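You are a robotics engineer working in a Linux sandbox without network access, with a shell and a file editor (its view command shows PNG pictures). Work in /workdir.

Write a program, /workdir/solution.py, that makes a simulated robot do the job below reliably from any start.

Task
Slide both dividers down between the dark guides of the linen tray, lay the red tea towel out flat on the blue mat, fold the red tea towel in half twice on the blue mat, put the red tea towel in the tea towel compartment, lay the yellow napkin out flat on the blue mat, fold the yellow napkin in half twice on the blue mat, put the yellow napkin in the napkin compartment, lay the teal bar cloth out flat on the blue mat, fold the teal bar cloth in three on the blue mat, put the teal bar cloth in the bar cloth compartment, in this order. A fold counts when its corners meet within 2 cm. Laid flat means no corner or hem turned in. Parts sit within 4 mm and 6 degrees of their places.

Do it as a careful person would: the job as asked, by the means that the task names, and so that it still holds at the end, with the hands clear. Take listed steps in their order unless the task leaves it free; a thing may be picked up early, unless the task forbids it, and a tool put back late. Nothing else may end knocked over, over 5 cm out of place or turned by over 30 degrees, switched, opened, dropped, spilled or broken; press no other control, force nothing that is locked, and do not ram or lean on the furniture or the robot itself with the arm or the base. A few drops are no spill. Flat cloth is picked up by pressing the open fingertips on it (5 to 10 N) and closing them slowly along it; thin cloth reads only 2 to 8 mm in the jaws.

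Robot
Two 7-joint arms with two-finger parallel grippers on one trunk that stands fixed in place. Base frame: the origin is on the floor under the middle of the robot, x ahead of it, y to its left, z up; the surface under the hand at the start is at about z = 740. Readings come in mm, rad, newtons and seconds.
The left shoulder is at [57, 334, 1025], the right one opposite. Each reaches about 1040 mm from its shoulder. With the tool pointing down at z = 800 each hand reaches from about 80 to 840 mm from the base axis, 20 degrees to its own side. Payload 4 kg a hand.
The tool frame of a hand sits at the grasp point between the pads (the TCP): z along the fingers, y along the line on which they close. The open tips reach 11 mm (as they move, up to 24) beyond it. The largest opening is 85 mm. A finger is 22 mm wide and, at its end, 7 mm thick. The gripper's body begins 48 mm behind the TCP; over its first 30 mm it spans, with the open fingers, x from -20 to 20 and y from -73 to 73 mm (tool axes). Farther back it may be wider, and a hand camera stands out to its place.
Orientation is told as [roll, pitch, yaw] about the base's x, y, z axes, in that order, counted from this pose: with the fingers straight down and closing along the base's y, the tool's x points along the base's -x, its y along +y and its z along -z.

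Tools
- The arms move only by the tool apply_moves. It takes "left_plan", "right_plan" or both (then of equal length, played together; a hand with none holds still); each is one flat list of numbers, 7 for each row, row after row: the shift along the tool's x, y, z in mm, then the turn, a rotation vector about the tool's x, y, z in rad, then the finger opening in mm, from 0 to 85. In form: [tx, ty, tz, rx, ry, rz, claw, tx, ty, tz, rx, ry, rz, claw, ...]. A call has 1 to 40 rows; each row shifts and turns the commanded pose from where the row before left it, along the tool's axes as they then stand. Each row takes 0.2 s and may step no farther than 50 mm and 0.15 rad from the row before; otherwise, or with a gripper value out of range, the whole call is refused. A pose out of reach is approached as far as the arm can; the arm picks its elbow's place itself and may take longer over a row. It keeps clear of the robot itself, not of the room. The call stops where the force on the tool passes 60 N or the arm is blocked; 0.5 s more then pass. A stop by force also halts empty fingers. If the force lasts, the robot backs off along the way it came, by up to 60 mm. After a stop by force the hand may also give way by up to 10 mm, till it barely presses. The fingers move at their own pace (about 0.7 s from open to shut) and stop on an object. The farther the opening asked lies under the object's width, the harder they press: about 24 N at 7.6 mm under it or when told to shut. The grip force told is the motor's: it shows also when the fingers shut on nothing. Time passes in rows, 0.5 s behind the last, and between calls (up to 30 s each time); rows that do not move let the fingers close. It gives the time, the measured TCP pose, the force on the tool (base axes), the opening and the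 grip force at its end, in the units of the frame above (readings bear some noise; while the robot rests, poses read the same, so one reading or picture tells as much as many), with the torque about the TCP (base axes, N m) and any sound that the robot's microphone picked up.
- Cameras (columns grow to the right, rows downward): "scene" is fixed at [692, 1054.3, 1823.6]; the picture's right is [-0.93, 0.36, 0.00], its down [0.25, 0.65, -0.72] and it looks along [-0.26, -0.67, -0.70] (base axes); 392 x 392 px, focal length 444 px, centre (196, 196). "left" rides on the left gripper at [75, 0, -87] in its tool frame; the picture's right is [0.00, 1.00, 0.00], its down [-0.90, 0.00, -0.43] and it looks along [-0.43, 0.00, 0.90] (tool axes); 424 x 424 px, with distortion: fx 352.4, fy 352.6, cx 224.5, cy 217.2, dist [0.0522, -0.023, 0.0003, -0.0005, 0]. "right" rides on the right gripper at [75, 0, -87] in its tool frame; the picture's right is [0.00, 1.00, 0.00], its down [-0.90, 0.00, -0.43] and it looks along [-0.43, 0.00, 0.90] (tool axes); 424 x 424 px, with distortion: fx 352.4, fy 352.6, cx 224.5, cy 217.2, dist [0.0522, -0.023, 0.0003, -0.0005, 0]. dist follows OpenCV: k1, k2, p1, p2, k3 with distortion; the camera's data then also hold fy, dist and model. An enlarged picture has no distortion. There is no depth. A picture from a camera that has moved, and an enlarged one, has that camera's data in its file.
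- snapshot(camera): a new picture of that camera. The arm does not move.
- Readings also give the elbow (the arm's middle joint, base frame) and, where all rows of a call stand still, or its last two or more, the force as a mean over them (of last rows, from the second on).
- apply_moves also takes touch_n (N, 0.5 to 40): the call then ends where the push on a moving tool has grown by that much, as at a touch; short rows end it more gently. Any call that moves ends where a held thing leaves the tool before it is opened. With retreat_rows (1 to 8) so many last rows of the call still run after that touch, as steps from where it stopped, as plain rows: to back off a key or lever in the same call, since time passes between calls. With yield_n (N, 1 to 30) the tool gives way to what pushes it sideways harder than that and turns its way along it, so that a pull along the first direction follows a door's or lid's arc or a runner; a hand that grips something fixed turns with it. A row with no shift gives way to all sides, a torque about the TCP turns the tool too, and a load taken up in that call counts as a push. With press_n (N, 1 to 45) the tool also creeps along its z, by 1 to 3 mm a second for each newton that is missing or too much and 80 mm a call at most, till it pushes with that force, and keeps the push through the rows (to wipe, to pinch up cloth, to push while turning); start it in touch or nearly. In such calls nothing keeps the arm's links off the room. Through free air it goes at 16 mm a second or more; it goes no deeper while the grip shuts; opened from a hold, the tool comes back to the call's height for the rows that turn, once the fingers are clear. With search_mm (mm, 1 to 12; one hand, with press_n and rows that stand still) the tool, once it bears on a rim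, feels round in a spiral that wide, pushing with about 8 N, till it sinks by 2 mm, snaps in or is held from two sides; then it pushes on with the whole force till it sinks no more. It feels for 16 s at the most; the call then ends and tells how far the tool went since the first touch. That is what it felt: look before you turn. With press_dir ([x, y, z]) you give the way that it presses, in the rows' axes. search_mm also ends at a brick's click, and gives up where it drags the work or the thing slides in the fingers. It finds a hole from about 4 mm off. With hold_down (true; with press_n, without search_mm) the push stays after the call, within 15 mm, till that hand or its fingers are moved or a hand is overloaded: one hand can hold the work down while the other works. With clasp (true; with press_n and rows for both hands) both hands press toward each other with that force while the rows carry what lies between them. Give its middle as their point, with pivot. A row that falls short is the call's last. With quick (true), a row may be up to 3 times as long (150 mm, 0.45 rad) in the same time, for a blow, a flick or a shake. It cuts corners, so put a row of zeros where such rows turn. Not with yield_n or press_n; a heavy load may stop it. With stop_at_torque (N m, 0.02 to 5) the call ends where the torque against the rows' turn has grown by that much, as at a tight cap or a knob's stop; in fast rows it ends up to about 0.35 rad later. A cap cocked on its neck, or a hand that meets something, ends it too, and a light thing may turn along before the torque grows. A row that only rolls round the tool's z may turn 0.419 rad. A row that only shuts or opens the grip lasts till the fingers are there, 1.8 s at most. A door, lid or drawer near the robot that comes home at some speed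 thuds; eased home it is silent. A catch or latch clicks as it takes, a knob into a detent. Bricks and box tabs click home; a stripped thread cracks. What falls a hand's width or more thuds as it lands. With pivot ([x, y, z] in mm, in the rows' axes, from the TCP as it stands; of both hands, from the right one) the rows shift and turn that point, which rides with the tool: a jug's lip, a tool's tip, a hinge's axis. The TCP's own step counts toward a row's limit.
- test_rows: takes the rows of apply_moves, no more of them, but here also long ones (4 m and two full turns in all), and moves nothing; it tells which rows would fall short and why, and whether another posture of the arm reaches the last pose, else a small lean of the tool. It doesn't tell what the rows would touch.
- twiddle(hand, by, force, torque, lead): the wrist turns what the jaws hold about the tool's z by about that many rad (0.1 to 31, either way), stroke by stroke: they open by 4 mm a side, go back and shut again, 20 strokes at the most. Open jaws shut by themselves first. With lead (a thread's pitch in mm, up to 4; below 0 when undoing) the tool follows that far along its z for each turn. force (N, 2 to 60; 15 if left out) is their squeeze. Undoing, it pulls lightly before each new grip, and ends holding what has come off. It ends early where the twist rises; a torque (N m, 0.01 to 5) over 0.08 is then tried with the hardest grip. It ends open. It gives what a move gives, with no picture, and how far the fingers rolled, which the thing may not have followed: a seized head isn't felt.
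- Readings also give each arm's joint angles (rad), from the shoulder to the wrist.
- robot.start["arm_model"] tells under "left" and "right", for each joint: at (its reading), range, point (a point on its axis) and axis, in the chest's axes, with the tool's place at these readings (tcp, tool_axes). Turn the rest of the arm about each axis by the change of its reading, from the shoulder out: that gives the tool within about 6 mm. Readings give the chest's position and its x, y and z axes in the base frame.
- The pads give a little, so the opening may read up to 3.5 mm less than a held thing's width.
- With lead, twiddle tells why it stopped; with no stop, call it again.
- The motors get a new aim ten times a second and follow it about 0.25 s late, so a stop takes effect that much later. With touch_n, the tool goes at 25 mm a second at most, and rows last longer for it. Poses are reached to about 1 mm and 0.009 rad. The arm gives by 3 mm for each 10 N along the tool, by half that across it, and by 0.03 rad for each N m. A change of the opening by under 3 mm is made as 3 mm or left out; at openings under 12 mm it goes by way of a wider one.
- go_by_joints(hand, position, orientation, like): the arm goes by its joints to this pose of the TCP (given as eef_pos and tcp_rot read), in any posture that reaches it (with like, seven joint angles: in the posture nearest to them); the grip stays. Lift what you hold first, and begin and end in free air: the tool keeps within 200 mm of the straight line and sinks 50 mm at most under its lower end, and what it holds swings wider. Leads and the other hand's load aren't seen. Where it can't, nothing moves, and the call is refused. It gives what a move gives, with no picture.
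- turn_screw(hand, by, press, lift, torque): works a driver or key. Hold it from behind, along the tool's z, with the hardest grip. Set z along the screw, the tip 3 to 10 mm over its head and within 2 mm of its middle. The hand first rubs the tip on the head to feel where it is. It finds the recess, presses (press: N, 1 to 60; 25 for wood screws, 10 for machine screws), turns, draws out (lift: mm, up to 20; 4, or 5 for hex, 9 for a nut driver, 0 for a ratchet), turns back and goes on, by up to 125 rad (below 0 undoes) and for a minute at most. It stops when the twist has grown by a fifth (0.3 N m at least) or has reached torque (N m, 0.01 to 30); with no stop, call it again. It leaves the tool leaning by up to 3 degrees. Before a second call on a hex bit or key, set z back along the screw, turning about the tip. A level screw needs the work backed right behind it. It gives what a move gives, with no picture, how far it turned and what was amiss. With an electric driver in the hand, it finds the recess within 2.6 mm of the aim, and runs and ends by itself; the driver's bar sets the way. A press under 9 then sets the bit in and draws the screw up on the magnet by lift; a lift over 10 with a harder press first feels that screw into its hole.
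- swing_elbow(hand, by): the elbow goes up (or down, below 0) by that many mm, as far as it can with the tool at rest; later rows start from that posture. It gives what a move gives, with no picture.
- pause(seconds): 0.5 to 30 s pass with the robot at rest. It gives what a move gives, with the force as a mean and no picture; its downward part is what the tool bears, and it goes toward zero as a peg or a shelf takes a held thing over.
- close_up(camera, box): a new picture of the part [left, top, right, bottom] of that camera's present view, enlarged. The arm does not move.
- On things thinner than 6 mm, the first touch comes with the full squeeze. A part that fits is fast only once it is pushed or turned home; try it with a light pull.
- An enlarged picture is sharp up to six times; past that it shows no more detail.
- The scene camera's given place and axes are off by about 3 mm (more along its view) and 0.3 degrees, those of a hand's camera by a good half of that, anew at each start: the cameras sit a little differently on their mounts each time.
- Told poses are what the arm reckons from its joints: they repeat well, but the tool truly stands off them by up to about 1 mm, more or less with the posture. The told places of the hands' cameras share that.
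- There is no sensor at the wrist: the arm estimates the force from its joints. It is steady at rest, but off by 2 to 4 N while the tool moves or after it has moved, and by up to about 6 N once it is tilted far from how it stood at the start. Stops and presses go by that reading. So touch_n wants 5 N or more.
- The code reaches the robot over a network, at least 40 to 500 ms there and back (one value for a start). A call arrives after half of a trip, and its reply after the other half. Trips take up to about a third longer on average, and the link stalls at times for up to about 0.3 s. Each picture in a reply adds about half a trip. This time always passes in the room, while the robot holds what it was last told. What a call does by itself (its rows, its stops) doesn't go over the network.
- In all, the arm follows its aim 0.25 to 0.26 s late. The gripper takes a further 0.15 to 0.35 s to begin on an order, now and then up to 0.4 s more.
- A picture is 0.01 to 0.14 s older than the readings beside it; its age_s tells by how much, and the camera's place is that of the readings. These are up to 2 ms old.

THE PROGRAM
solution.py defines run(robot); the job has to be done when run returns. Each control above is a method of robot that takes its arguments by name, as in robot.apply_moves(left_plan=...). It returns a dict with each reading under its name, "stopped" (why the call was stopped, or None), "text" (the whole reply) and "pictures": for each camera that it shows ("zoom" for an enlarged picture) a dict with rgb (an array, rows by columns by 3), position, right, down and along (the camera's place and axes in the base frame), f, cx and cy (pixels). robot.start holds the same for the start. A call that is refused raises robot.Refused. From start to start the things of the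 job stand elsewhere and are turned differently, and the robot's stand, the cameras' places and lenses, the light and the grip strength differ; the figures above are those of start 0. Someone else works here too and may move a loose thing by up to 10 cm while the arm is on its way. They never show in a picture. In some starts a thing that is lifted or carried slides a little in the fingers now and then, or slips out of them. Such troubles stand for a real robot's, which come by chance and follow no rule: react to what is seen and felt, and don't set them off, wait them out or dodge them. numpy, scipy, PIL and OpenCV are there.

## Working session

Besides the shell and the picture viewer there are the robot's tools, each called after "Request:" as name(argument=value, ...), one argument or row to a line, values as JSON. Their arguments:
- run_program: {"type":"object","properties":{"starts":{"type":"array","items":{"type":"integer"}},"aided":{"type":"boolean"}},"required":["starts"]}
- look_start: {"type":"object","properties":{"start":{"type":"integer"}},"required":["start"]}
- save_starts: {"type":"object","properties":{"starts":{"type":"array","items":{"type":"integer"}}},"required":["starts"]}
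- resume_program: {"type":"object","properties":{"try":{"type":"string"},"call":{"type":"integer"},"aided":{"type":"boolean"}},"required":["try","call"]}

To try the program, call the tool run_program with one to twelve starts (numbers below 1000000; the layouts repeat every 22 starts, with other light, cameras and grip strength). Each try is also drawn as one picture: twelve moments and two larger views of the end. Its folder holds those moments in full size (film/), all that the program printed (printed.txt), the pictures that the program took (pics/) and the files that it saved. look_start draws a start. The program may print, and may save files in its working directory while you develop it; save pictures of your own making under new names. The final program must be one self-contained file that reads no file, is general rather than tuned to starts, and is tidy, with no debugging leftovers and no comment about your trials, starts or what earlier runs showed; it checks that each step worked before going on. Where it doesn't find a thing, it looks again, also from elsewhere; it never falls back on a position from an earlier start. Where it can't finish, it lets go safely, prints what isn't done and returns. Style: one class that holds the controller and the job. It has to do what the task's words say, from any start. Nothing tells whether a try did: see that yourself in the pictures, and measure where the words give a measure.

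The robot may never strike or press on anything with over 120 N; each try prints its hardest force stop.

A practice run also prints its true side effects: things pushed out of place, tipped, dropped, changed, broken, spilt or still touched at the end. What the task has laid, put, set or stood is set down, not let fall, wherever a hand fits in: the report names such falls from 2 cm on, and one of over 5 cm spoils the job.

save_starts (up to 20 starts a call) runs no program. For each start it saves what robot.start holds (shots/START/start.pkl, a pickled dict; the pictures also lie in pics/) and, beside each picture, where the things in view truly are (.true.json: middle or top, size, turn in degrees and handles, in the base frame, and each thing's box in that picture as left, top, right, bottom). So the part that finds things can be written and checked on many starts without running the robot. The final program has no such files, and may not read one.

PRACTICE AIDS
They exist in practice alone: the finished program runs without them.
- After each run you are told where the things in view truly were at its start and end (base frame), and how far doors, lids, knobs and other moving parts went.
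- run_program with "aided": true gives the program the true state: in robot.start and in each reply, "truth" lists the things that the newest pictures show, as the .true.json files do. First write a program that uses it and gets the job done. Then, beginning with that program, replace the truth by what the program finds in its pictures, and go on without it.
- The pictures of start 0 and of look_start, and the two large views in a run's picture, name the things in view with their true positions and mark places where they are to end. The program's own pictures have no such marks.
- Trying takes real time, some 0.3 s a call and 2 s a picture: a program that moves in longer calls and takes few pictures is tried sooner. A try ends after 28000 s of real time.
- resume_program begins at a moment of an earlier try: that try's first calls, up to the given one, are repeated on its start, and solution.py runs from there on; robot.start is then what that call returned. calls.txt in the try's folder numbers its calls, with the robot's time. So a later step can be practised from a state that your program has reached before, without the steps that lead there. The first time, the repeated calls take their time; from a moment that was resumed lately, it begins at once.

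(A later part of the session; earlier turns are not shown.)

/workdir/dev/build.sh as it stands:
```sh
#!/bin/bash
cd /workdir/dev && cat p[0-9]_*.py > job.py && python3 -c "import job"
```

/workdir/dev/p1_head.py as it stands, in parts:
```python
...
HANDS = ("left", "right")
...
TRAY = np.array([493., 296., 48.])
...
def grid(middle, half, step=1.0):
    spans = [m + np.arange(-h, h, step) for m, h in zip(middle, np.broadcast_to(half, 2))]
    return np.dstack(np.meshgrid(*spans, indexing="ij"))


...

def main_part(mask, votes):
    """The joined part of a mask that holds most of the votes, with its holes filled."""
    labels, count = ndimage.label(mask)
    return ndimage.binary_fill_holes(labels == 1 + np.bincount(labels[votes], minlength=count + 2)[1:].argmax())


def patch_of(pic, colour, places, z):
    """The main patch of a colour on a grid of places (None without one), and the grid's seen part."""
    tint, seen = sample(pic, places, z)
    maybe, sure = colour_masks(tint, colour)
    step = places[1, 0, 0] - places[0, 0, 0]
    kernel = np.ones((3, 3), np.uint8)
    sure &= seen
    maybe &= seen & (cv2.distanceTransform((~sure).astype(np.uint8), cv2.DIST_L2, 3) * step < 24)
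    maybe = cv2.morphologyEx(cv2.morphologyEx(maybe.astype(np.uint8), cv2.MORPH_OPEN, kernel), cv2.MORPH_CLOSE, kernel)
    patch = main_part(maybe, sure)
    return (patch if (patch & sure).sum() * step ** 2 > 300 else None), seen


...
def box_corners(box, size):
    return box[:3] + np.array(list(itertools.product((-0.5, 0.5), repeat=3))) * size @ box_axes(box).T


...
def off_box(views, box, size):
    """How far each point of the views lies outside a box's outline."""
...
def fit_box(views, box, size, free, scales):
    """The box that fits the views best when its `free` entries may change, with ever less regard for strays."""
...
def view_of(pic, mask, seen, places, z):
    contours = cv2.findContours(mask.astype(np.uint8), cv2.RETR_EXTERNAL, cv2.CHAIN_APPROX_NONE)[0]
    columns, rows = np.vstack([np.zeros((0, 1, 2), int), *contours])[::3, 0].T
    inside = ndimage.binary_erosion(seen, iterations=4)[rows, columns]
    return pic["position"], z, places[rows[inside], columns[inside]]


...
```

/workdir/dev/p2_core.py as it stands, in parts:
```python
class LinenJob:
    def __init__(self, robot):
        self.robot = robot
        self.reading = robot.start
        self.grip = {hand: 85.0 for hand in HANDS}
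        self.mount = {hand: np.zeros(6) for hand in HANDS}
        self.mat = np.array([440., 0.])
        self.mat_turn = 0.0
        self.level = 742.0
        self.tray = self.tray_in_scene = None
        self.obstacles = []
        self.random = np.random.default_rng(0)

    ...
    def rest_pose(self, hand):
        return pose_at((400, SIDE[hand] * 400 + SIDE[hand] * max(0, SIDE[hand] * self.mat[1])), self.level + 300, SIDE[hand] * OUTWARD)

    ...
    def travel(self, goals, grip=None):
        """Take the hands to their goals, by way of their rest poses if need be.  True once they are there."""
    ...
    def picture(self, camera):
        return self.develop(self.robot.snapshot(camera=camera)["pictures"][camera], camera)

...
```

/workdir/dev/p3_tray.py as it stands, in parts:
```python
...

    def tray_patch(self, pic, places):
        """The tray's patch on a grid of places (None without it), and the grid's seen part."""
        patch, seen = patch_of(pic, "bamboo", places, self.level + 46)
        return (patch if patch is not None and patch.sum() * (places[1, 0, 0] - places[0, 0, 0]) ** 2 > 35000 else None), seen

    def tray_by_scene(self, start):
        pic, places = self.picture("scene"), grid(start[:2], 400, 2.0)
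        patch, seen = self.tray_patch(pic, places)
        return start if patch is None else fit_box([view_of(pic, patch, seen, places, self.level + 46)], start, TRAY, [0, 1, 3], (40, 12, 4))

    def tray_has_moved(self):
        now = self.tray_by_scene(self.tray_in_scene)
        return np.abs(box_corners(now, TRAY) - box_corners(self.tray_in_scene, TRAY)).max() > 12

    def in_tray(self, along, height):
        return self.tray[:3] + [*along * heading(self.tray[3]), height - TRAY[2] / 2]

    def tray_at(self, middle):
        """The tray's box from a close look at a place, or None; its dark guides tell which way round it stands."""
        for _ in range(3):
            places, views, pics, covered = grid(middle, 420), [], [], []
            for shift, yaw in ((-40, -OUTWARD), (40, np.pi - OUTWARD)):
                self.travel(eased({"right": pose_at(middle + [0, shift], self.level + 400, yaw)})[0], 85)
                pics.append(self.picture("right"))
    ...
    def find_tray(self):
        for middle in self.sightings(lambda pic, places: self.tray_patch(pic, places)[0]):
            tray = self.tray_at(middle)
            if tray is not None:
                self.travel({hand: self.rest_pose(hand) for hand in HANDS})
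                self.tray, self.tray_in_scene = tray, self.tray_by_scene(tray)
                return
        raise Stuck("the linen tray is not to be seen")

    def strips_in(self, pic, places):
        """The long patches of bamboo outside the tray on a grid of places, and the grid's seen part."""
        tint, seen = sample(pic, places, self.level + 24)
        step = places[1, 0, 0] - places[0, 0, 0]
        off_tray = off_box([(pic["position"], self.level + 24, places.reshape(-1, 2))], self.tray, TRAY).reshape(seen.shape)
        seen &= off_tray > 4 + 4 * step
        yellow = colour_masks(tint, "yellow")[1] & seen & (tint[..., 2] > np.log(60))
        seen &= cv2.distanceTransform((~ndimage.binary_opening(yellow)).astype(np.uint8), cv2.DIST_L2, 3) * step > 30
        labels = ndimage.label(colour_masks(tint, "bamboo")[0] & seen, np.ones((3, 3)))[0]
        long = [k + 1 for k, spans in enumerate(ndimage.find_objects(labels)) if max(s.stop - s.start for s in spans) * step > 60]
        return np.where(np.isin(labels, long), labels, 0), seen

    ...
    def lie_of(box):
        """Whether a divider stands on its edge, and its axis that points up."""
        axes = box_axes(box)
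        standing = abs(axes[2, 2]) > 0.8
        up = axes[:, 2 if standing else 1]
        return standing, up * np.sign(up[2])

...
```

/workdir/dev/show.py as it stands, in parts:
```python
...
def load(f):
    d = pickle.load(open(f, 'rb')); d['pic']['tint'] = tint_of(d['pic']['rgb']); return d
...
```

```bash
cd /workdir; cat dev/dbg.py; cat dev/show.py; cat dev/rep.sh; cat solution.py
```

```text
"""Logging wrapper around the job class (development only)."""
import os, time, pickle, traceback, functools
import numpy as np
import job
from job import *
np.set_printoptions(precision=2, suppress=True, linewidth=200)
def short(v):
        if 'outline' in v: return f"<shape area {v['area']} whole {v['whole']} mid {np.round(v['middle'])}>"
        if 'rgb' in v: return '<pic>'
        return '{' + ', '.join(f'{k}: {short(x)}' for k, x in v.items()) + '}'
    if isinstance(v, (list, tuple)): return '[' + ', '.join(short(x) for x in v[:8]) + ']'
    if isinstance(v, (float, np.floating)): return f'{v:.2f}'
    return str(v)
class Spy:
    def __init__(s, robot, owner): s._r = robot; s._o = owner; s.start = robot.start; s.Refused = robot.Refused; s.calls = 0
    def __getattr__(s, name):
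        f = getattr(s._r, name)
        def call(**kw):
            s.calls += 1
            try: r = f(**kw)
            except s.Refused as e:
                s._o.log('REFUSED', name, e); raise
            if r.get('pictures') and r.get('truth'): s._o.truth = r['truth']
            if name not in ('snapshot', 'close_up'):
                notes = [l[:170] for l in r['text'].split('\n') if not l.startswith(('left_', 'right_', 'time_s', 'chest', 'every row')) and 'joints allow' not in l]
                n = max([len(kw.get(h + '_plan', [])) // 7 for h in HANDS])
                hs = [h for h in HANDS if h + '_plan' in kw or kw.get('hand') == h]
                st = [f"{h[0]}{np.round(r[h + '_eef_pos']).astype(int)} w{r[h + '_gripper_width']} F{np.round(r[h + '_force'], 1)}" for h in hs if h + '_eef_pos' in r]
                if 'time_s' in r: s._o.now = r['time_s']
                s._o.log('    .', name[:5], n, {k: v for k, v in kw.items() if k in ('touch_n', 'press_n', 'quick', 'yield_n', 'search_mm')} or '', *st, *notes)
            return r
        return call
TRACE = "find_mat fetch drag_out lay_by_two stretch pinch look_at_mat spread fold fold_over give_up_hold put_away fit_divider tray_at dividers_in take_divider stand_divider turn_on_edge slide_in is_seated tray_has_moved".split()
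class Debug(LinenJob):
    def __init__(s, robot):
        s.t0 = time.time(); s.now = 0; s.truth = robot.start.get('truth'); s.nshot = 0; s.depth = 0; s.stack = []
        super().__init__(Spy(robot, s))
        for name in dir(LinenJob):
            if name in TRACE: setattr(s, name, s.traced(name, getattr(s, name)))
    def traced(s, name, f):
        def g(*a, **k):
            s.log('>', name, *[short(x[0] if isinstance(x, list) and x and isinstance(x[0], dict) else x) for x in a]); s.stack.append(name)
            try: r = f(*a, **k)
            finally: s.stack.pop()
            if name == 'look_at_mat' and r:
                s.log('  T', s.true(a[0], True))
                with open(f'look{s.nshot:03d}.pkl', 'wb') as fh: pickle.dump(dict(colour=a[0], shape={k: v for k, v in r.items() if k != 'pic'}, truth=s.true(a[0]), level=s.level, mat=s.mat, shots=(s.nshot - 1, s.nshot)), fh)
            if name == 'look_at_mat' and r:
                q, m = quad_of(r['outline']); s.log('  Q', np.round(q).astype(int).tolist(), 'sides', np.round(np.linalg.norm(q - np.roll(q, 1, 0), axis=1)), 'misfit %.1f' % m, 'blunt', np.array([np.linalg.norm(r['outline'] - c, axis=1).min() for c in q]).round(1), [c['height'] for c in r['corners']])
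            elif r is not None: s.log('<', name, short(r))
            return r
        return g
    def true(s, name, brief=False):
        r = [t for t in s.truth or [] if name in t['name']]
        if not r: return None
        return (r[0].get('lies_open'), r[0].get('top_z'), np.array(r[0]['own_corners']).astype(int).tolist()) if brief else r[0]
    def log(s, *a):
        with open('log.txt', 'a') as f: print(f"[{getattr(getattr(s, 'robot', None), 'calls', 0):3d} {s.now:5.0f} {time.time() - s.t0:4.0f}]", *a, file=f)
    def develop(s, pic, camera):
        out = super().develop(pic, camera); s.nshot += 1
        with open(f"shot{s.nshot:03d}_{s.stack[-1] if s.stack else ''}.pkl", 'wb') as f:
            pickle.dump(dict(pic={k: v for k, v in out.items() if k != 'tint'}, truth=s.truth, level=s.level, mat=s.mat, pose={h: s.pose(h) for h in HANDS}), f)
        return out
def start_number(): return int(os.getcwd().split('start')[-1].split('_')[0])
def guarded(c, f):
    try: f()
    except Exception as e:
        c.log('EXC', traceback.format_exc()); print('EXC', repr(e))

def save_state(c):
    with open('state.pkl', 'wb') as f: pickle.dump({k: getattr(c, k) for k in ('mat', 'mat_turn', 'level', 'mount', 'tray', 'tray_in_scene', 'obstacles')}, f)
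def load_state(c, run):
    c.__dict__.update(pickle.load(open(f'/workdir/runs/{run}/state.pkl', 'rb')))

def peek(c, tag, cams):
    import cv2
    ims = []
    for cam in cams:
        r = c.robot.snapshot(camera=cam); ims.append(cv2.resize(r['pictures'][cam]['rgb'], (424, 424)))
    c.npeek = getattr(c, 'npeek', 0) + 1
    im = np.clip(np.vstack(ims) * 1.3, 0, 255).astype(np.uint8); cv2.putText(im, tag, (5, 20), 0, .7, (255, 255, 255), 2)
    cv2.imwrite(f'peek{c.npeek:02d}.png', im[..., ::-1])

def zoom(c, hand, P, tag, half=55, yaw=None, lean=0.5):
    """Close look at point P from a slant."""
    import cv2
    yaw = SIDE[hand] * OUTWARD if yaw is None else yaw
    cam = -heading(yaw)
    pose = pose_at(np.asarray(P[:2]) + cam * 75, c.level + 45, yaw, lean * cam)
    c.travel({hand: pose}, 85)
    r = c.robot.snapshot(camera=hand); pic = r['pictures'][hand]
    u = project(pic, np.array([P[0], P[1], c.level + 5.]))
    s = half * pic['f'] / np.linalg.norm(pic['position'] - [P[0], P[1], c.level])
    M = np.array([[2 * s / 424, 0, u[0] - s], [0, 2 * s / 424, u[1] - s]])
    im = cv2.warpAffine(pic['rgb'], M, (424, 424), flags=cv2.WARP_INVERSE_MAP | cv2.INTER_CUBIC)
    c.npeek = getattr(c, 'npeek', 0) + 1
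    im = np.clip(im * 1.3, 0, 255).astype(np.uint8); cv2.putText(im, tag, (5, 25), 0, .9, (255, 255, 255), 2)
    cv2.imwrite(f'peek{c.npeek:02d}.png', im[..., ::-1])
def corners(c, colour, cam='scene'):
    c.robot.snapshot(camera=cam); return np.array(c.true(colour)['own_corners'])
def shear(q):
    a = q[1] - q[0] + q[2] - q[3]; b = q[3] - q[0] + q[2] - q[1]; return np.degrees(np.arcsin(unit(a[:2]) @ unit(b[:2])))
def report(c, colour, tag):
    s = c.look_at_mat(colour); T = c.true(colour); P = np.array(T['own_corners']); q = quad_of(s['outline'])[0]
    d = np.linalg.norm(P[:, None, :2] - P[None, :, :2], axis=2)
    c.log('RES', tag, P.astype(int).tolist(), 'top', T['top_z'], 'open', T['lies_open'], 'shear %.1f' % shear(q) if T['lies_open'] > .7 else np.sort(d + 999 * np.eye(4), 1)[:, 0].round() if T['lies_open'] > .4 else d.max().round())
    return q
def pk(c, colour, tag, cams=HANDS): peek(c, tag, cams); c.log('PK', tag, c.true(colour, True), c.width('left'), c.width('right'))
def halve(c, q, ways, opening, profile, colour=None, offset=0):
    way, cost = min((c.plan_halving(q, t, opening, offset, profile) for t in ways), key=lambda o: o[1])
    c.log('cost', round(cost, 2))
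    c.pinch(way[0], opening); c.log('RES w', c.width('left'), c.width('right'))
    c.move(*way[2:7])
    if colour: pk(c, colour, 'touch')
    c.move(*way[7:], step=30)
    if colour: pk(c, colour, 'end')
    c.let_go(HANDS, 24)
def turnover(c, q, forth, count, inset, opening, reach, low, tilt, colour=None, release=30):
    way, cost, forth = c.plan_turnover(q, forth, count, inset, opening, reach, low, tilt); c.log('cost', round(cost, 2)); hands = list(way[0])
    c.pinch(way[0], opening, {h: forth for h in hands}); c.log('RES w', c.width('left'), c.width('right'))
    if colour: pk(c, colour, 'lift', hands)
    c.move(*way[2:], step=30)
    if colour: pk(c, colour, 'end', hands)
    c.set_fingers(hands, release)
    if colour: pk(c, colour, 'open', hands)
    c.nudge(hands, [0, 0, 60], step=30)
X, Y = np.array([1., 0]), np.array([0, 1.])
import sys, glob, pickle, os
sys.path.insert(0, '/workdir/dev')
import numpy as np, cv2
import job
from job import *
def load(f):
    d = pickle.load(open(f, 'rb')); d['pic']['tint'] = tint_of(d['pic']['rgb']); return d
def top(pic, middle, half=220, z=744., step=1.0):
    P = grid(middle, half, step)
    u = project(pic, np.dstack([P, np.full(P.shape[:2], z)])).astype(np.float32) - .5
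    im = cv2.remap(pic['rgb'], u, None, cv2.INTER_LINEAR)
    im = np.clip(im * 1.35, 0, 255).astype(np.uint8)
    return im, lambda p: (int(round((p[1] - P[0, 0, 1]) / step)), int(round((p[0] - P[0, 0, 0]) / step)))
def shot(d, n): return load(glob.glob(f'{d}/shot{n:03d}_*.pkl')[0])
def look(f, half=220, step=1.25, label=True):
    L = pickle.load(open(f, 'rb')); d = os.path.dirname(f); sh = L['shape']
    im, px = top(shot(d, L['shots'][0])['pic'], sh['middle'], half, step=step)
    for p in sh['outline'][::5]: cv2.circle(im, px(p), 0, (255, 255, 255))
    for c in sh['corners']:
        cv2.circle(im, px(c['tip']), 2, (0, 255, 0), -1); x, y = px(c['tip'] - 26 * c['inward'])
        h = c.get('height')
        if label: cv2.putText(im, f"{np.degrees(c['angle']):.0f} h{'-' if h is None else int(h)}", (x - 20, y + 3), 0, .36, (0, 255, 0))
    if L['truth']:
        for j, p in enumerate(L['truth']['own_corners']):
            cv2.circle(im, px(p), 5, (255, 0, 255), 1); cv2.putText(im, str(j), (px(p)[0] + 5, px(p)[1]), 0, .36, (255, 120, 255))
    cv2.putText(im, f"{os.path.basename(d)} {os.path.basename(f)[4:7]} {L['truth'] and L['truth']['lies_open']}", (3, 12), 0, .4, (255, 255, 0))
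    return im
def tile(ims, cols, out='/workdir/dev/v.png'):
    ims = list(ims); ims += [ims[0] * 0] * (-len(ims) % cols)
    cv2.imwrite(out, np.vstack([np.hstack(ims[k:k + cols]) for k in range(0, len(ims), cols)])[..., ::-1])
if __name__ == '__main__':
    tile([look(f, step=float(sys.argv[2])) for f in sys.argv[3:]], int(sys.argv[1]))
#!/bin/bash
# rep.sh RUN PEEKCOLS SCALE : peeks above, looks below
cd /workdir; r=${1:-$(ls runs | tail -1)}
grep -E "RES|PK|EXC|cost|stopp|REFUS" runs/$r/log.txt | cut -c1-230
python3 - $r ${2:-4} ${3:-0.6} <<'P'
import sys; sys.path.insert(0,'/workdir/dev')
from show import *
r,cols,sc=sys.argv[1],int(sys.argv[2]),float(sys.argv[3]); n=int(424*sc)
ims=[]
P=[cv2.imread(f)[...,::-1] for f in sorted(glob.glob(f'/workdir/runs/{r}/peek*.png'))]
for k in range(max([len(p)//424 for p in P],default=0)): ims+=[cv2.resize(p[424*k:424*k+424],(n,n),interpolation=cv2.INTER_AREA) for p in P if len(p)>424*k]
for f in sorted(glob.glob(f'/workdir/runs/{r}/look*.pkl'))[1:]:
    red='red' in pickle.load(open(f,'rb'))['colour']
    ims.append(cv2.resize(look(f,half=230 if red else 150,step=(460 if red else 300)/n,label=False),(n,n)))
tile(ims,cols)
P
import sys; sys.path.insert(0, '/workdir/dev')
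from dbg import *
def run(robot):
    n = start_number(); c = Debug(robot)
    drops = {6: [(0, 0.0)], 10: [(8, 0.15)], 4: [(-8, -0.1), (8, 0.1)], 1: [(-150, 0.3)]}.get(n, [])
    take = c.take_divider
    def dropping(hand, box, pose):
        c.log('RES true', [(t['centre'], t['yaw'], t['tilt']) for t in c.truth if t['name'] == 'bamboo divider'])
        ok = take(hand, box, pose)
        if ok and drops and c.lie_of(box)[0]:
            dx, lean = drops.pop(0); c.nudge([hand], [dx, 0, -25 if abs(dx) < 20 else 0, 0, lean, 0]); c.set_fingers([hand], 30); c.log('RES dropped'); return False
        return ok
    c.take_divider = dropping
    def go():
        for h in HANDS: c.take_posture(h)
        c.find_mat(); c.find_tray(); save_state(c)
        for slot in SLOTS: c.fit_divider(slot)
    guarded(c, go)
```

```bash
cd /workdir; ls runs/029_start6 runs/029_start10 | head -80; grep -v "    \." runs/029_start10/log.txt | cut -c1-200 | head -40; grep -v "    \." runs/029_start6/log.txt | cut -c1-200 | head -30
```

```text
runs/029_start10:
calls.txt
film
film.png
log.txt
pics
printed.txt
shot001_find_mat.pkl
shot002_find_mat.pkl
shot003_find_mat.pkl
shot004_find_mat.pkl
shot005_find_mat.pkl
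shot006_find_mat.pkl
shot007_find_mat.pkl
shot008_find_mat.pkl
shot009_find_mat.pkl
shot010_find_mat.pkl
shot011_find_mat.pkl
shot012_.pkl
shot013_tray_at.pkl
shot014_tray_at.pkl
shot015_tray_at.pkl
shot016_tray_at.pkl
shot017_.pkl
shot018_tray_has_moved.pkl
shot019_fit_divider.pkl
shot020_tray_at.pkl
shot021_tray_at.pkl
shot022_fit_divider.pkl
shot023_fit_divider.pkl
shot024_fit_divider.pkl
shot025_fit_divider.pkl
shot026_fit_divider.pkl
shot027_fit_divider.pkl
shot028_fit_divider.pkl
shot029_fit_divider.pkl
shot030_fit_divider.pkl
shot031_fit_divider.pkl
shot032_fit_divider.pkl
solution.py
state.pkl

runs/029_start6:
calls.txt
film
film.png
log.txt
pics
printed.txt
shot001_find_mat.pkl
shot002_find_mat.pkl
shot003_find_mat.pkl
shot004_find_mat.pkl
shot005_find_mat.pkl
shot006_find_mat.pkl
shot007_find_mat.pkl
shot008_find_mat.pkl
shot009_find_mat.pkl
shot010_find_mat.pkl
shot011_find_mat.pkl
shot012_.pkl
shot013_tray_at.pkl
shot014_tray_at.pkl
shot015_tray_at.pkl
shot016_tray_at.pkl
shot017_tray_at.pkl
shot018_tray_at.pkl
shot019_.pkl
shot020_tray_at.pkl
shot021_tray_at.pkl
shot022_tray_at.pkl
shot023_tray_at.pkl
shot024_tray_at.pkl
shot025_tray_at.pkl
shot026_.pkl
shot027_.pkl
shot028_tray_at.pkl
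shot029_tray_at.pkl
shot030_tray_at.pkl
shot031_tray_at.pkl
[  2    24   16] > find_mat
[ 25    60   54] > tray_at [ 601.4 -512.4]
[ 33    82   75] < tray_at [ 574.4  -559.89  764.     -0.      0.      0.  ]
[ 35    88   81] > fit_divider 60.50
[ 35    88   81] > tray_has_moved
[ 36    88   82] < tray_has_moved True
[ 37    88   83] > tray_at [ 587.07 -514.72]
[ 41    98   93] < tray_at [ 573.82 -560.34  764.      6.28    0.      0.  ]
[ 57   125  124] > dividers_in <pic> [ 242.79 -447.01]
[ 57   125  125] < dividers_in []
[ 65   139  140] > dividers_in <pic> [ 789.15 -236.86]
[ 65   139  141] < dividers_in [[ 788.46 -249.9   766.      1.54    0.      0.  ], [ 738.35 -244.83  766.      1.53    0.      0.  ]]
[ 65   139  141] EXC Traceback (most recent call last):
  File "/workdir/dev/dbg.py", line 67, in guarded
    try: f()
         ~^^
  File "solution.py", line 17, in go
    for slot in SLOTS: c.fit_divider(slot)
                       ~~~~~~~~~~~~~^^^^^^
  File "/workdir/dev/dbg.py", line 44, in g
    try: r = f(*a, **k)
             ~^^^^^^^^^
  File "/workdir/dev/job.py", line 905, in fit_divider
    errands = [("right", seat)] * standing + [("left", spot), ("right", spot)]
              ~~~~~~~~~~~~~~~~~~^~~~~~~~~~
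TypeError: can't multiply sequence by non-int of type 'numpy.bool'

[  2     8    5] > find_mat
[ 20    33   35] > tray_at [ 530.26 -191.09]
[ 34    71   67] > tray_at [ 601.3  -158.66]
[ 50   117  115] > tray_at [ 584.86 -200.41]
[ 64   151  145] > tray_at [594.61 -41.89]
[ 80   195  190] > tray_at [ 433.14 -179.93]
[ 96   242  251] > tray_at [ 453.03 -199.17]
[110   276  303] > tray_at [449.68 -74.48]
[124   317  350] EXC Traceback (most recent call last):
  File "/workdir/dev/dbg.py", line 67, in guarded
    try: f()
         ~^^
  File "solution.py", line 16, in go
    c.find_mat(); c.find_tray(); save_state(c)
                  ~~~~~~~~~~~^^
  File "/workdir/dev/job.py", line 718, in find_tray
    raise Stuck("the linen tray is not to be seen")
job.Stuck: the linen tray is not to be seen
```

```bash
cd /workdir/dev; python3 - <<'P'
import re
s=open('p3_tray.py').read()
old=s[s.index('    def tray_patch'):s.index('    def in_tray')]
new='''    def tray_patch(self, pic, places):
        """The tray's patch on a grid of places, without narrow things beside it (None without it), and the grid's seen part."""
        patch, seen = patch_of(pic, "bamboo", places, self.level + 46)
        if patch is None:
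            return None, seen
        step = places[1, 0, 0] - places[0, 0, 0]
        core = patch & (distance_to(~patch & seen) * step > 66)
        near = distance_to(core) * step < 96
        return (patch & near if (patch & near).sum() * step ** 2 > 35000 else None), seen & (near | ~patch)

    def tray_in_scene(self):
        pic, places = self.picture("scene"), grid(self.tray[:2], 400, 2.0)
        patch, seen = self.tray_patch(pic, places)
        return [view_of(pic, np.zeros_like(seen) if patch is None else patch, seen, places, self.level + 46)]

    def tray_has_moved(self):
        """Whether the scene camera shows the tray's outline much better elsewhere than where it was."""
        views = self.tray_in_scene()
        here, there = (fit_box(views, self.tray, TRAY, [0, 1, 3], scales) for scales in ((3,), (40, 12, 4)))
        best = max((here, there), key=lambda box: (np.abs(off_box(views, box, TRAY)) < 5).sum())
        return np.abs(box_corners(best, TRAY) - box_corners(self.tray, TRAY)).max() > 22

'''
s=s.replace(old,new)
s=s.replace('''            tray = self.tray_at(middle)
            if tray is not None:
                self.travel({hand: self.rest_pose(hand) for hand in HANDS})
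                self.tray, self.tray_in_scene = tray, self.tray_by_scene(tray)
                return
''','''            self.tray = self.tray_at(middle)
            if self.tray is not None:
                return
''')
s=s.replace("standing = abs(axes[2, 2]) > 0.8","standing = bool(abs(axes[2, 2]) > 0.8)")
s=s.replace("cv2.distanceTransform((~ndimage.binary_opening(yellow)).astype(np.uint8), cv2.DIST_L2, 3) * step > 30","distance_to(ndimage.binary_opening(yellow)) * step > 30")
open('p3_tray.py','w').write(s)
s=open('p1_head.py').read()
s=s.replace('''def main_part(''','''def distance_to(mask):
    return cv2.distanceTransform((~mask).astype(np.uint8), cv2.DIST_L2, 5)


def main_part(''')
s=s.replace("(cv2.distanceTransform((~sure).astype(np.uint8), cv2.DIST_L2, 3) * step < 24)","(distance_to(sure) * step < 24)")
open('p1_head.py','w').write(s)
s=open('p2_core.py').read()
s=s.replace("self.tray = self.tray_in_scene = None","self.tray = None")
open('p2_core.py','w').write(s)
s=open('dbg.py').read()
s=s.replace("'tray', 'tray_in_scene', 'obstacles'","'tray', 'obstacles'")
s=s.replace("c.__dict__.update(pickle.load(open(f'/workdir/runs/{run}/state.pkl', 'rb')))","c.__dict__.update({k: v for k, v in pickle.load(open(f'/workdir/runs/{run}/state.pkl', 'rb')).items() if k != 'tray_in_scene'})")
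open('dbg.py','w').write(s)
P
./build.sh; cat > t1.py <<'P'
from show import *
import types
class R: start={}
for d in sorted(glob.glob('/workdir/runs/029_*')):
    c=LinenJob(R()); fs=sorted(glob.glob(d+'/shot*.pkl')); S=[load(f) for f in fs]
    c.level=S[-1]['level']; c.mat=S[-1]['mat']
    T=[t for s in S for t in s['truth'] or [] if 'tray' in t['name']][0]
    tc=np.array(T.get('centre',T.get('top')))
    # tray_at on consecutive pairs
    idx=[k for k,f in enumerate(fs) if 'tray_at' in f]
    out=[]
    for a in range(0,min(len(idx),6),2):
        it=iter([S[idx[a]]['pic'],S[idx[a+1]]['pic']]*3)
        c.picture=lambda cam: next(it); c.travel=lambda *a,**k: True
        t=c.tray_at(tc[:2]+[10,10]); out.append(None if t is None else np.round([*(t[:2]-tc[:2]),np.degrees(t[3])],1))
    c.tray=np.array([*tc[:2],764,0,0,0.]); mv=[]
    for s in S:
        if s['pic']['camera']=='scene':
            c.picture=lambda cam: s['pic']
            r=[]
            for sh in ((0,0),(40,0),(0,40),(-70,50)):
                c.tray=np.array([*tc[:2]+sh,764,0,0,0.]); r.append(int(c.tray_has_moved()))
            mv.append(''.join(map(str,r)))
    print(d[-8:],out,mv)
P
python3 t1.py
```

```text
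9_start1 [array([-0.9, -0.5, -0.1])] ['0111', '0111', '0111', '0111', '0111']
_start10 [array([ -1. ,  -0.6, 360. ]), array([-6.0e-01, -1.0e-01,  3.6e+02]), array([ -1.2,  -0.4, 360. ])] ['0111', '0111', '0111', '0111', '0111', '0111', '0111']
9_start2 [array([ -0.6,   1.7, 360. ])] ['0111', '0111', '0111', '0111', '0111']
9_start4 [array([ 2.1, -1.3,  0.2])] ['0111', '0111', '0111', '0111', '0111']
9_start6 [array([ -0.7,  -0.9, 360. ]), array([ -0.5,  -2.1, 360. ]), array([ -0.7,  -0.8, 360. ])] ['0111', '0111']
```

Request:
run_program(
  starts=[6,2,0],
  aided=true,
)

```text
start 6: the program ran to its end; ended at 181 s after 96 calls; force stops 0; side effects: divider is still touched; picture: runs/030_start6/film.png
truly, at the start (base frame, mm): bamboo divider middle [695.0, 100.0, 766.0], turned -96.0 degrees; bamboo divider middle [745.0, 95.0, 766.0], turned -96.0 degrees; red tea towel middle [673.0, 631.0, 757.0], its own corners [[758.0, 675.0, 741.0], [796.0, 627.0, 741.0], [730.0, 548.0, 741.0], [534.0, 645.0, 741.0]], 26% lying open; blue mat top [440.0, 210.0, 742.0], turned -90.0 degrees; tea towel compartment top [676.0, -210.0, 748.0], turned -90.0 degrees; yellow napkin middle [354.0, 641.0, 756.0], its own corners [[327.0, 733.0, 741.0], [307.0, 609.0, 742.0], [457.0, 544.0, 741.0], [392.0, 754.0, 743.0]], 37% lying open; napkin compartment top [495.0, -210.0, 748.0], turned -90.0 degrees; teal bar cloth middle [753.0, 364.0, 764.0], its own corners [[821.0, 357.0, 744.0], [735.0, 313.0, 745.0], [816.0, 349.0, 772.0], [729.0, 476.0, 743.0]], 26% lying open; bar cloth compartment top [344.0, -210.0, 748.0], turned -90.0 degrees; bamboo linen tray middle [525.0, -210.0, 764.0], turned -90.0 degrees
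truly, at the end (base frame, mm): bamboo divider middle [586.0, -212.0, 768.0], turned -90.0 degrees; bamboo divider middle [405.0, -210.0, 768.0], turned -90.0 degrees; red tea towel middle [673.0, 631.0, 757.0], its own corners [[758.0, 675.0, 741.0], [796.0, 627.0, 741.0], [730.0, 548.0, 741.0], [534.0, 645.0, 741.0]], 26% lying open; blue mat top [440.0, 210.0, 742.0], turned -90.0 degrees; tea towel compartment top [676.0, -210.0, 748.0], turned -90.0 degrees; yellow napkin middle [354.0, 641.0, 756.0], its own corners [[327.0, 733.0, 741.0], [307.0, 609.0, 742.0], [457.0, 544.0, 741.0], [392.0, 754.0, 743.0]], 37% lying open; napkin compartment top [495.0, -211.0, 748.0], turned -90.0 degrees; teal bar cloth middle [753.0, 364.0, 764.0], its own corners [[821.0, 357.0, 744.0], [735.0, 313.0, 745.0], [816.0, 349.0, 772.0], [729.0, 476.0, 743.0]], 26% lying open; bamboo linen tray middle [525.0, -211.0, 764.0], turned -90.0 degrees; divider rest middle [721.0, 98.0, 750.0], turned -95.0 degrees

start 2: the program ran to its end; ended at 291 s after 144 calls; force stops 0; side effects: divider is still touched; picture: runs/030_start2/film.png
truly, at the start (base frame, mm): bamboo divider middle [711.0, -56.0, 766.0], turned -65.0 degrees; bamboo divider middle [757.0, -36.0, 766.0], turned -65.0 degrees; red tea towel middle [654.0, 419.0, 755.0], its own corners [[726.0, 487.0, 741.0], [770.0, 435.0, 741.0], [736.0, 329.0, 741.0], [550.0, 465.0, 743.0]], 25% lying open; blue mat top [440.0, 10.0, 742.0], turned -90.0 degrees; tea towel compartment top [676.0, -410.0, 748.0], turned -90.0 degrees; yellow napkin middle [379.0, 402.0, 758.0], its own corners [[377.0, 485.0, 741.0], [338.0, 364.0, 742.0], [397.0, 299.0, 754.0], [420.0, 491.0, 741.0]], 28%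 lying open; napkin compartment top [495.0, -410.0, 748.0], turned -90.0 degrees; teal bar cloth middle [728.0, 152.0, 765.0], its own corners [[793.0, 160.0, 744.0], [719.0, 97.0, 745.0], [790.0, 155.0, 766.0], [673.0, 250.0, 743.0]], 24% lying open; bar cloth compartment top [344.0, -410.0, 748.0], turned -90.0 degrees; bamboo linen tray middle [525.0, -410.0, 764.0], turned -90.0 degrees; divider rest middle [734.0, -46.0, 750.0], turned -65.0 degrees
truly, at the end (base frame, mm): bamboo divider middle [586.0, -410.0, 768.0], turned 90.0 degrees; bamboo divider middle [405.0, -410.0, 768.0], turned -90.0 degrees; red tea towel middle [654.0, 419.0, 755.0], its own corners [[726.0, 487.0, 741.0], [770.0, 435.0, 741.0], [736.0, 329.0, 741.0], [550.0, 465.0, 743.0]], 25% lying open; blue mat top [440.0, 10.0, 742.0], turned -90.0 degrees; tea towel compartment top [676.0, -410.0, 748.0], turned -90.0 degrees; yellow napkin middle [379.0, 402.0, 758.0], its own corners [[377.0, 485.0, 741.0], [338.0, 364.0, 742.0], [397.0, 299.0, 754.0], [420.0, 491.0, 741.0]], 28% lying open; napkin compartment top [495.0, -410.0, 748.0], turned -90.0 degrees; teal bar cloth middle [728.0, 152.0, 765.0], its own corners [[793.0, 160.0, 744.0], [719.0, 97.0, 745.0], [790.0, 155.0, 767.0], [673.0, 250.0, 743.0]], 24% lying open; bar cloth compartment top [344.0, -410.0, 748.0], turned -90.0 degrees; bamboo linen tray middle [525.0, -410.0, 764.0], turned -90.0 degrees

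start 0: the program ran to its end; ended at 124 s after 66 calls; force stops 0; side effects: none; picture: runs/030_start0/film.png
truly, at the start (base frame, mm): bamboo divider middle [712.0, -68.0, 766.0], turned -89.0 degrees; bamboo divider middle [762.0, -68.0, 766.0], turned -89.0 degrees; red tea towel middle [656.0, 425.0, 757.0], its own corners [[727.0, 494.0, 741.0], [773.0, 451.0, 748.0], [735.0, 358.0, 741.0], [574.0, 442.0, 745.0]], 23% lying open; blue mat top [440.0, 10.0, 742.0], turned -90.0 degrees; tea towel compartment top [676.0, -410.0, 748.0], turned -90.0 degrees; yellow napkin middle [392.0, 437.0, 756.0], its own corners [[359.0, 529.0, 741.0], [352.0, 403.0, 742.0], [441.0, 320.0, 741.0], [436.0, 550.0, 741.0]], 37% lying open; napkin compartment top [495.0, -410.0, 748.0], turned -90.0 degrees; teal bar cloth middle [699.0, 153.0, 764.0], its own corners [[766.0, 145.0, 744.0], [678.0, 99.0, 745.0], [760.0, 135.0, 763.0], [671.0, 265.0, 743.0]], 26% lying open; bar cloth compartment top [344.0, -410.0, 748.0], turned -90.0 degrees; bamboo linen tray middle [525.0, -410.0, 764.0], turned -90.0 degrees; divider rest middle [737.0, -68.0, 750.0], turned -89.0 degrees
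truly, at the end (base frame, mm): bamboo divider middle [585.0, -410.0, 768.0], turned 90.0 degrees; bamboo divider middle [762.0, -68.0, 766.0], turned -89.0 degrees; red tea towel middle [656.0, 425.0, 757.0], its own corners [[727.0, 494.0, 741.0], [773.0, 451.0, 748.0], [735.0, 358.0, 741.0], [574.0, 442.0, 745.0]], 23% lying open; blue mat top [440.0, 10.0, 742.0], turned -90.0 degrees; tea towel compartment top [676.0, -410.0, 748.0], turned -90.0 degrees; yellow napkin middle [392.0, 437.0, 756.0], its own corners [[359.0, 529.0, 741.0], [352.0, 403.0, 742.0], [441.0, 320.0, 741.0], [436.0, 550.0, 741.0]], 37% lying open; napkin compartment top [495.0, -410.0, 748.0], turned -90.0 degrees; teal bar cloth middle [699.0, 153.0, 764.0], its own corners [[766.0, 145.0, 744.0], [678.0, 99.0, 745.0], [760.0, 135.0, 763.0], [671.0, 265.0, 743.0]], 26% lying open; bar cloth compartment top [344.0, -410.0, 748.0], turned -90.0 degrees; divider rest middle [737.0, -68.0, 750.0], turned -89.0 degrees
EXC Stuck('a divider is out of reach')
```

```bash
cd /workdir; for s in 6 2; do grep -v "    \." runs/030_start$s/log.txt | cut -c1-220 | head -60; echo; done; tail -22 runs/030_start0/log.txt | cut -c1-220; grep -A9 "> slide_in" runs/030_start0/log.txt | cut -c1-200
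```

```text
[  2     8    6] > find_mat
[ 25    45   45] > tray_at [ 529.31 -191.61]
[ 29    55   54] < tray_at [ 524.99 -211.05  764.      6.28    0.      0.  ]
[ 29    55   54] > fit_divider 60.50
[ 29    55   54] > tray_has_moved
[ 30    55   55] < tray_has_moved False
[ 37    64   69] > dividers_in <pic> [690.43 102.74]
[ 37    64   71] < dividers_in [[695.47  98.8  766.     1.47   0.     0.  ], [745.46  94.59 766.     1.48   0.     0.  ]]
[ 37    64   71] RES true [([695.0, 100.0, 766.0], -96.0, 0), ([745.0, 95.0, 766.0], -96.0, 0)]
[ 37    64   71] > take_divider right [695.47  98.8  766.     1.47   0.     0.  ] [695.47  98.8  768.    -1.67  -0.04  -0.4 ]
[ 43    80   86] < take_divider True
[ 45    83   89] RES dropped
[ 45    83   89] > tray_has_moved
[ 46    83   90] < tray_has_moved False
[ 52    91  100] > dividers_in <pic> [695.47  98.8 ]
[ 52    91  100] < dividers_in [[696.51  97.42 766.     1.48   0.     0.  ], [746.34  94.75 766.     1.48   0.     0.  ]]
[ 52    91  100] RES true [([696.0, 100.0, 766.0], -95.0, 0), ([745.0, 95.0, 766.0], -95.0, 0)]
[ 52    91  100] > take_divider right [696.51  97.42 766.     1.48   0.     0.  ] [696.51  97.42 768.    -1.66  -0.03  -0.4 ]
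[ 58   105  117] < take_divider True
[ 58   105  117] > slide_in [0, 0.40] [ 585.49 -211.16  768.  ] -1.57
[ 59   108  121] > tray_has_moved
[ 60   108  122] < tray_has_moved False
[ 66   120  136] > is_seated [ 585.49 -211.16  768.  ] -1.57
[ 70   130  145] < is_seated True
[ 70   130  145] < slide_in True
[ 70   130  145] > fit_divider -120.50
[ 70   130  145] > tray_has_moved
[ 71   130  146] < tray_has_moved False
[ 78   140  156] > dividers_in <pic> [740.95  94.34]
[ 78   140  157] < dividers_in [[745.96  94.63 766.     1.48   0.     0.  ]]
[ 78   140  157] RES true [([586.0, -212.0, 768.0], -90.0, 0), ([745.0, 95.0, 766.0], -95.0, 0)]
[ 78   140  157] > take_divider right [745.96  94.63 766.     1.48   0.     0.  ] [738.42  14.98 768.    -1.67  -0.04  -0.4 ]
[ 84   154  167] < take_divider True
[ 84   154  167] > slide_in [80, 0.40] [ 404.49 -210.84  768.  ] -1.57
[ 85   158  171] > tray_has_moved
[ 86   158  172] < tray_has_moved False
[ 92   170  184] > is_seated [ 404.49 -210.84  768.  ] -1.57
[ 96   181  191] < is_seated True
[ 96   181  191] < slide_in True

[  2    24   19] > find_mat
[ 20    50   51] > tray_at [ 532.22 -426.93]
[ 24    62   61] < tray_at [ 524.55 -408.65  764.      6.28    0.      0.  ]
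[ 24    62   61] > fit_divider 60.50
[ 24    62   61] > tray_has_moved
[ 25    62   62] < tray_has_moved False
[ 32    72   72] > dividers_in <pic> [718.91 -68.66]
[ 32    72   73] < dividers_in [[756.47 -34.11 766.     1.99   0.     0.  ], [711.01 -55.13 766.     2.     0.     0.  ]]
[ 32    72   73] RES true [([711.0, -56.0, 766.0], -65.0, 0), ([757.0, -36.0, 766.0], -65.0, 0)]
[ 32    72   73] > take_divider left [711.01 -55.13 766.     2.     0.     0.  ] [711.01 -55.13 768.     2.    -0.17   0.36]
[ 38    86   87] < take_divider True
[ 38    86   87] > stand_divider left [0, 0.40] [439.84 -60.   762.  ] 1.57
[ 43    96   99] > tray_has_moved
[ 44    96   99] < tray_has_moved False
[ 50   105  112] > dividers_in <pic> [439.84 -60.  ]
[ 50   105  113] < dividers_in [[439.44 -59.62 762.     1.57   0.     0.  ]]
[ 50   105  113] RES true [([441.0, -63.0, 762.0], -90.0, 0), ([757.0, -36.0, 766.0], -65.0, 0)]
[ 50   105  113] > take_divider right [439.44 -59.62 762.     1.57   0.     0.  ] [439.44 -59.62 764.    -1.57   0.     0.  ]
[ 56   120  127] < take_divider True
[ 56   120  127] > slide_in [0, 0] [ 585.05 -408.69  768.  ] -4.71
[ 57   126  135] > tray_has_moved
[ 58   126  135] < tray_has_moved False
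[ 64   138  148] > is_seated [ 585.05 -408.69  768.  ] -4.71
[ 68   149  157] < is_seated True
[ 68   149  157] < slide_in True
[ 68   149  157] > fit_divider -120.50
[ 68   149  157] > tray_has_moved
[ 69   149  158] < tray_has_moved False
[ 76   158  167] > dividers_in <pic> [760.59 -41.35]
[ 76   158  168] < dividers_in [[756.16 -33.69 766.     2.     0.     0.  ]]
[ 76   158  168] RES true [([586.0, -410.0, 768.0], 90.0, 0), ([757.0, -36.0, 766.0], -65.0, 0)]
[ 76   158  168] > take_divider left [756.16 -33.69 766.     2.     0.     0.  ] [756.16 -33.69 768.     2.    -0.17   0.36]
[ 82   173  180] < take_divider True
[ 82   173  180] > stand_divider left [0, 0.40] [439.84 -60.   762.  ] 1.57
[ 87   183  189] > tray_has_moved
[ 88   183  190] < tray_has_moved False
[ 94   193  199] > dividers_in <pic> [439.84 -60.  ]
[ 94   193  199] < dividers_in []
[101   200  207] > dividers_in <pic> [445.2  -83.92]
[101   200  207] < dividers_in [[445.71 -58.2  756.46   1.57   0.    -0.25]]
[101   200  207] RES true [([586.0, -410.0, 768.0], 90.0, 0), ([441.0, -63.0, 762.0], -90.0, 0)]
[101   200  207] > take_divider right [445.71 -58.2  756.46   1.57   0.    -0.25] [445.71 -58.2  758.46  -1.57  -0.     0.  ]
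[107   215  220] < take_divider True
[107   215  220] > slide_in [0, 0] [ 404.05 -408.57  768.  ] -4.71
[108   220  226] > tray_has_moved
[109   220  227] < tray_has_moved False
[114   230  239] < slide_in False
[114   230  239] > stand_divider right [0, 0] [439.84 -60.   762.  ] -4.71
[119   240  250] > tray_has_moved
[120   240  251] < tray_has_moved False
[126   248  259] > dividers_in <pic> [439.84 -60.  ]
[126   248  259] < dividers_in [[446.17 -51.77 756.81   1.57  -0.    -0.27]]
[126   248  259] RES true [([586.0, -410.0, 768.0], 90.0, 0), ([441.0, -54.0, 762.0], 90.0, 0)]
[126   248  259] > take_divider right [446.17 -51.77 756.81   1.57  -0.    -0.27] [446.17 -51.77 758.81  -1.57   0.    -0.  ]
[132   263  271] < take_divider True
[132   263  271] > slide_in [0, 0] [ 404.05 -408.57  768.  ] -4.71
[133   269  277] > tray_has_moved
[134   269  278] < tray_has_moved False
[140   281  291] > is_seated [ 404.05 -408.57  768.  ] -4.71
[144   291  302] < is_seated True

[ 56   113  126]     . apply 4  l[ 242 -230 1057] w84.7 F[-0.8  3.1 -1.2] r[ 244 -451 1056] w84.7 F[ 1.1  0.8 -1.4]
[ 58   113  127] > dividers_in <pic> [ 213.79 -340.11]
[ 58   113  128] < dividers_in []
[ 59   118  131]     . apply 15  l[ 398  409 1068] w84.7 F[-2.2  0.9  0. ] r[ 619  -91 1098] w84.7 F[-0.7  0.5 -1.4]
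[ 61   122  135]     . apply 11  l[ 652   42 1057] w84.7 F[-1.4  0.7  0.4] r[ 653 -179 1055] w84.7 F[1.1 0.  0.5]
[ 64   124  137]     . apply 4  l[ 783   46 1055] w84.7 F[-1.2  2.1 -0.8] r[ 785 -182 1055] w84.7 F[0.6 1.9 0.1]
[ 66   124  139] > dividers_in <pic> [763.15 -69.44]
[ 66   124  139] < dividers_in [[762.82 -71.03 766.     1.59   0.     0.  ]]
[ 66   124  140] EXC Traceback (most recent call last):
  File "/workdir/dev/dbg.py", line 67, in guarded
    try: f()
         ~^^
  File "solution.py", line 17, in go
    for slot in SLOTS: c.fit_divider(slot)
                       ~~~~~~~~~~~~~^^^^^^
  File "/workdir/dev/dbg.py", line 44, in g
    try: r = f(*a, **k)
             ~^^^^^^^^^
  File "/workdir/dev/job.py", line 919, in fit_divider
    raise Stuck("a divider is out of reach")
job.Stuck: a divider is out of reach

[ 38    78   79] > slide_in [0, 0.20] [ 585.67 -411.66  768.  ] -4.71
[ 39    83   88]     . apply 25  r[ 585 -408  856] w6.1 F[0.3 0.4 0.2]
[ 39    83   88] > tray_has_moved
[ 40    83   89] < tray_has_moved False
[ 41    85   92]     . apply 5 {'touch_n': 8} r[ 586 -408  832] w6.1 F[-0.4  0.   0.4]
[ 42    87   94]     . apply 8 {'touch_n': 6} r[ 586 -400  834] w6.1 F[ 0.2 -0.2  1.1]
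[ 43    90   98]     . apply 11 {'touch_n': 9} r[ 586 -403  794] w6.1 F[ 0.5 -0.4  0.8] stopped in row 11 (right hand): the force on the tool changed by as much as was asked; the commanded pose now li
[ 44    92  100]     . apply 3 {'press_n': 8} r[ 586 -403  794] w6.1 F[-1.2  0.9  8.2]
[ 45    94  102]     . apply 1  r[ 586 -403  794] w25.8 F[ 0.7 -0.5  0.7]
[ 46    94  103]     . apply 2  r[ 586 -404  850] w25.8 F[ 1.  -0.5 -0.1]
```

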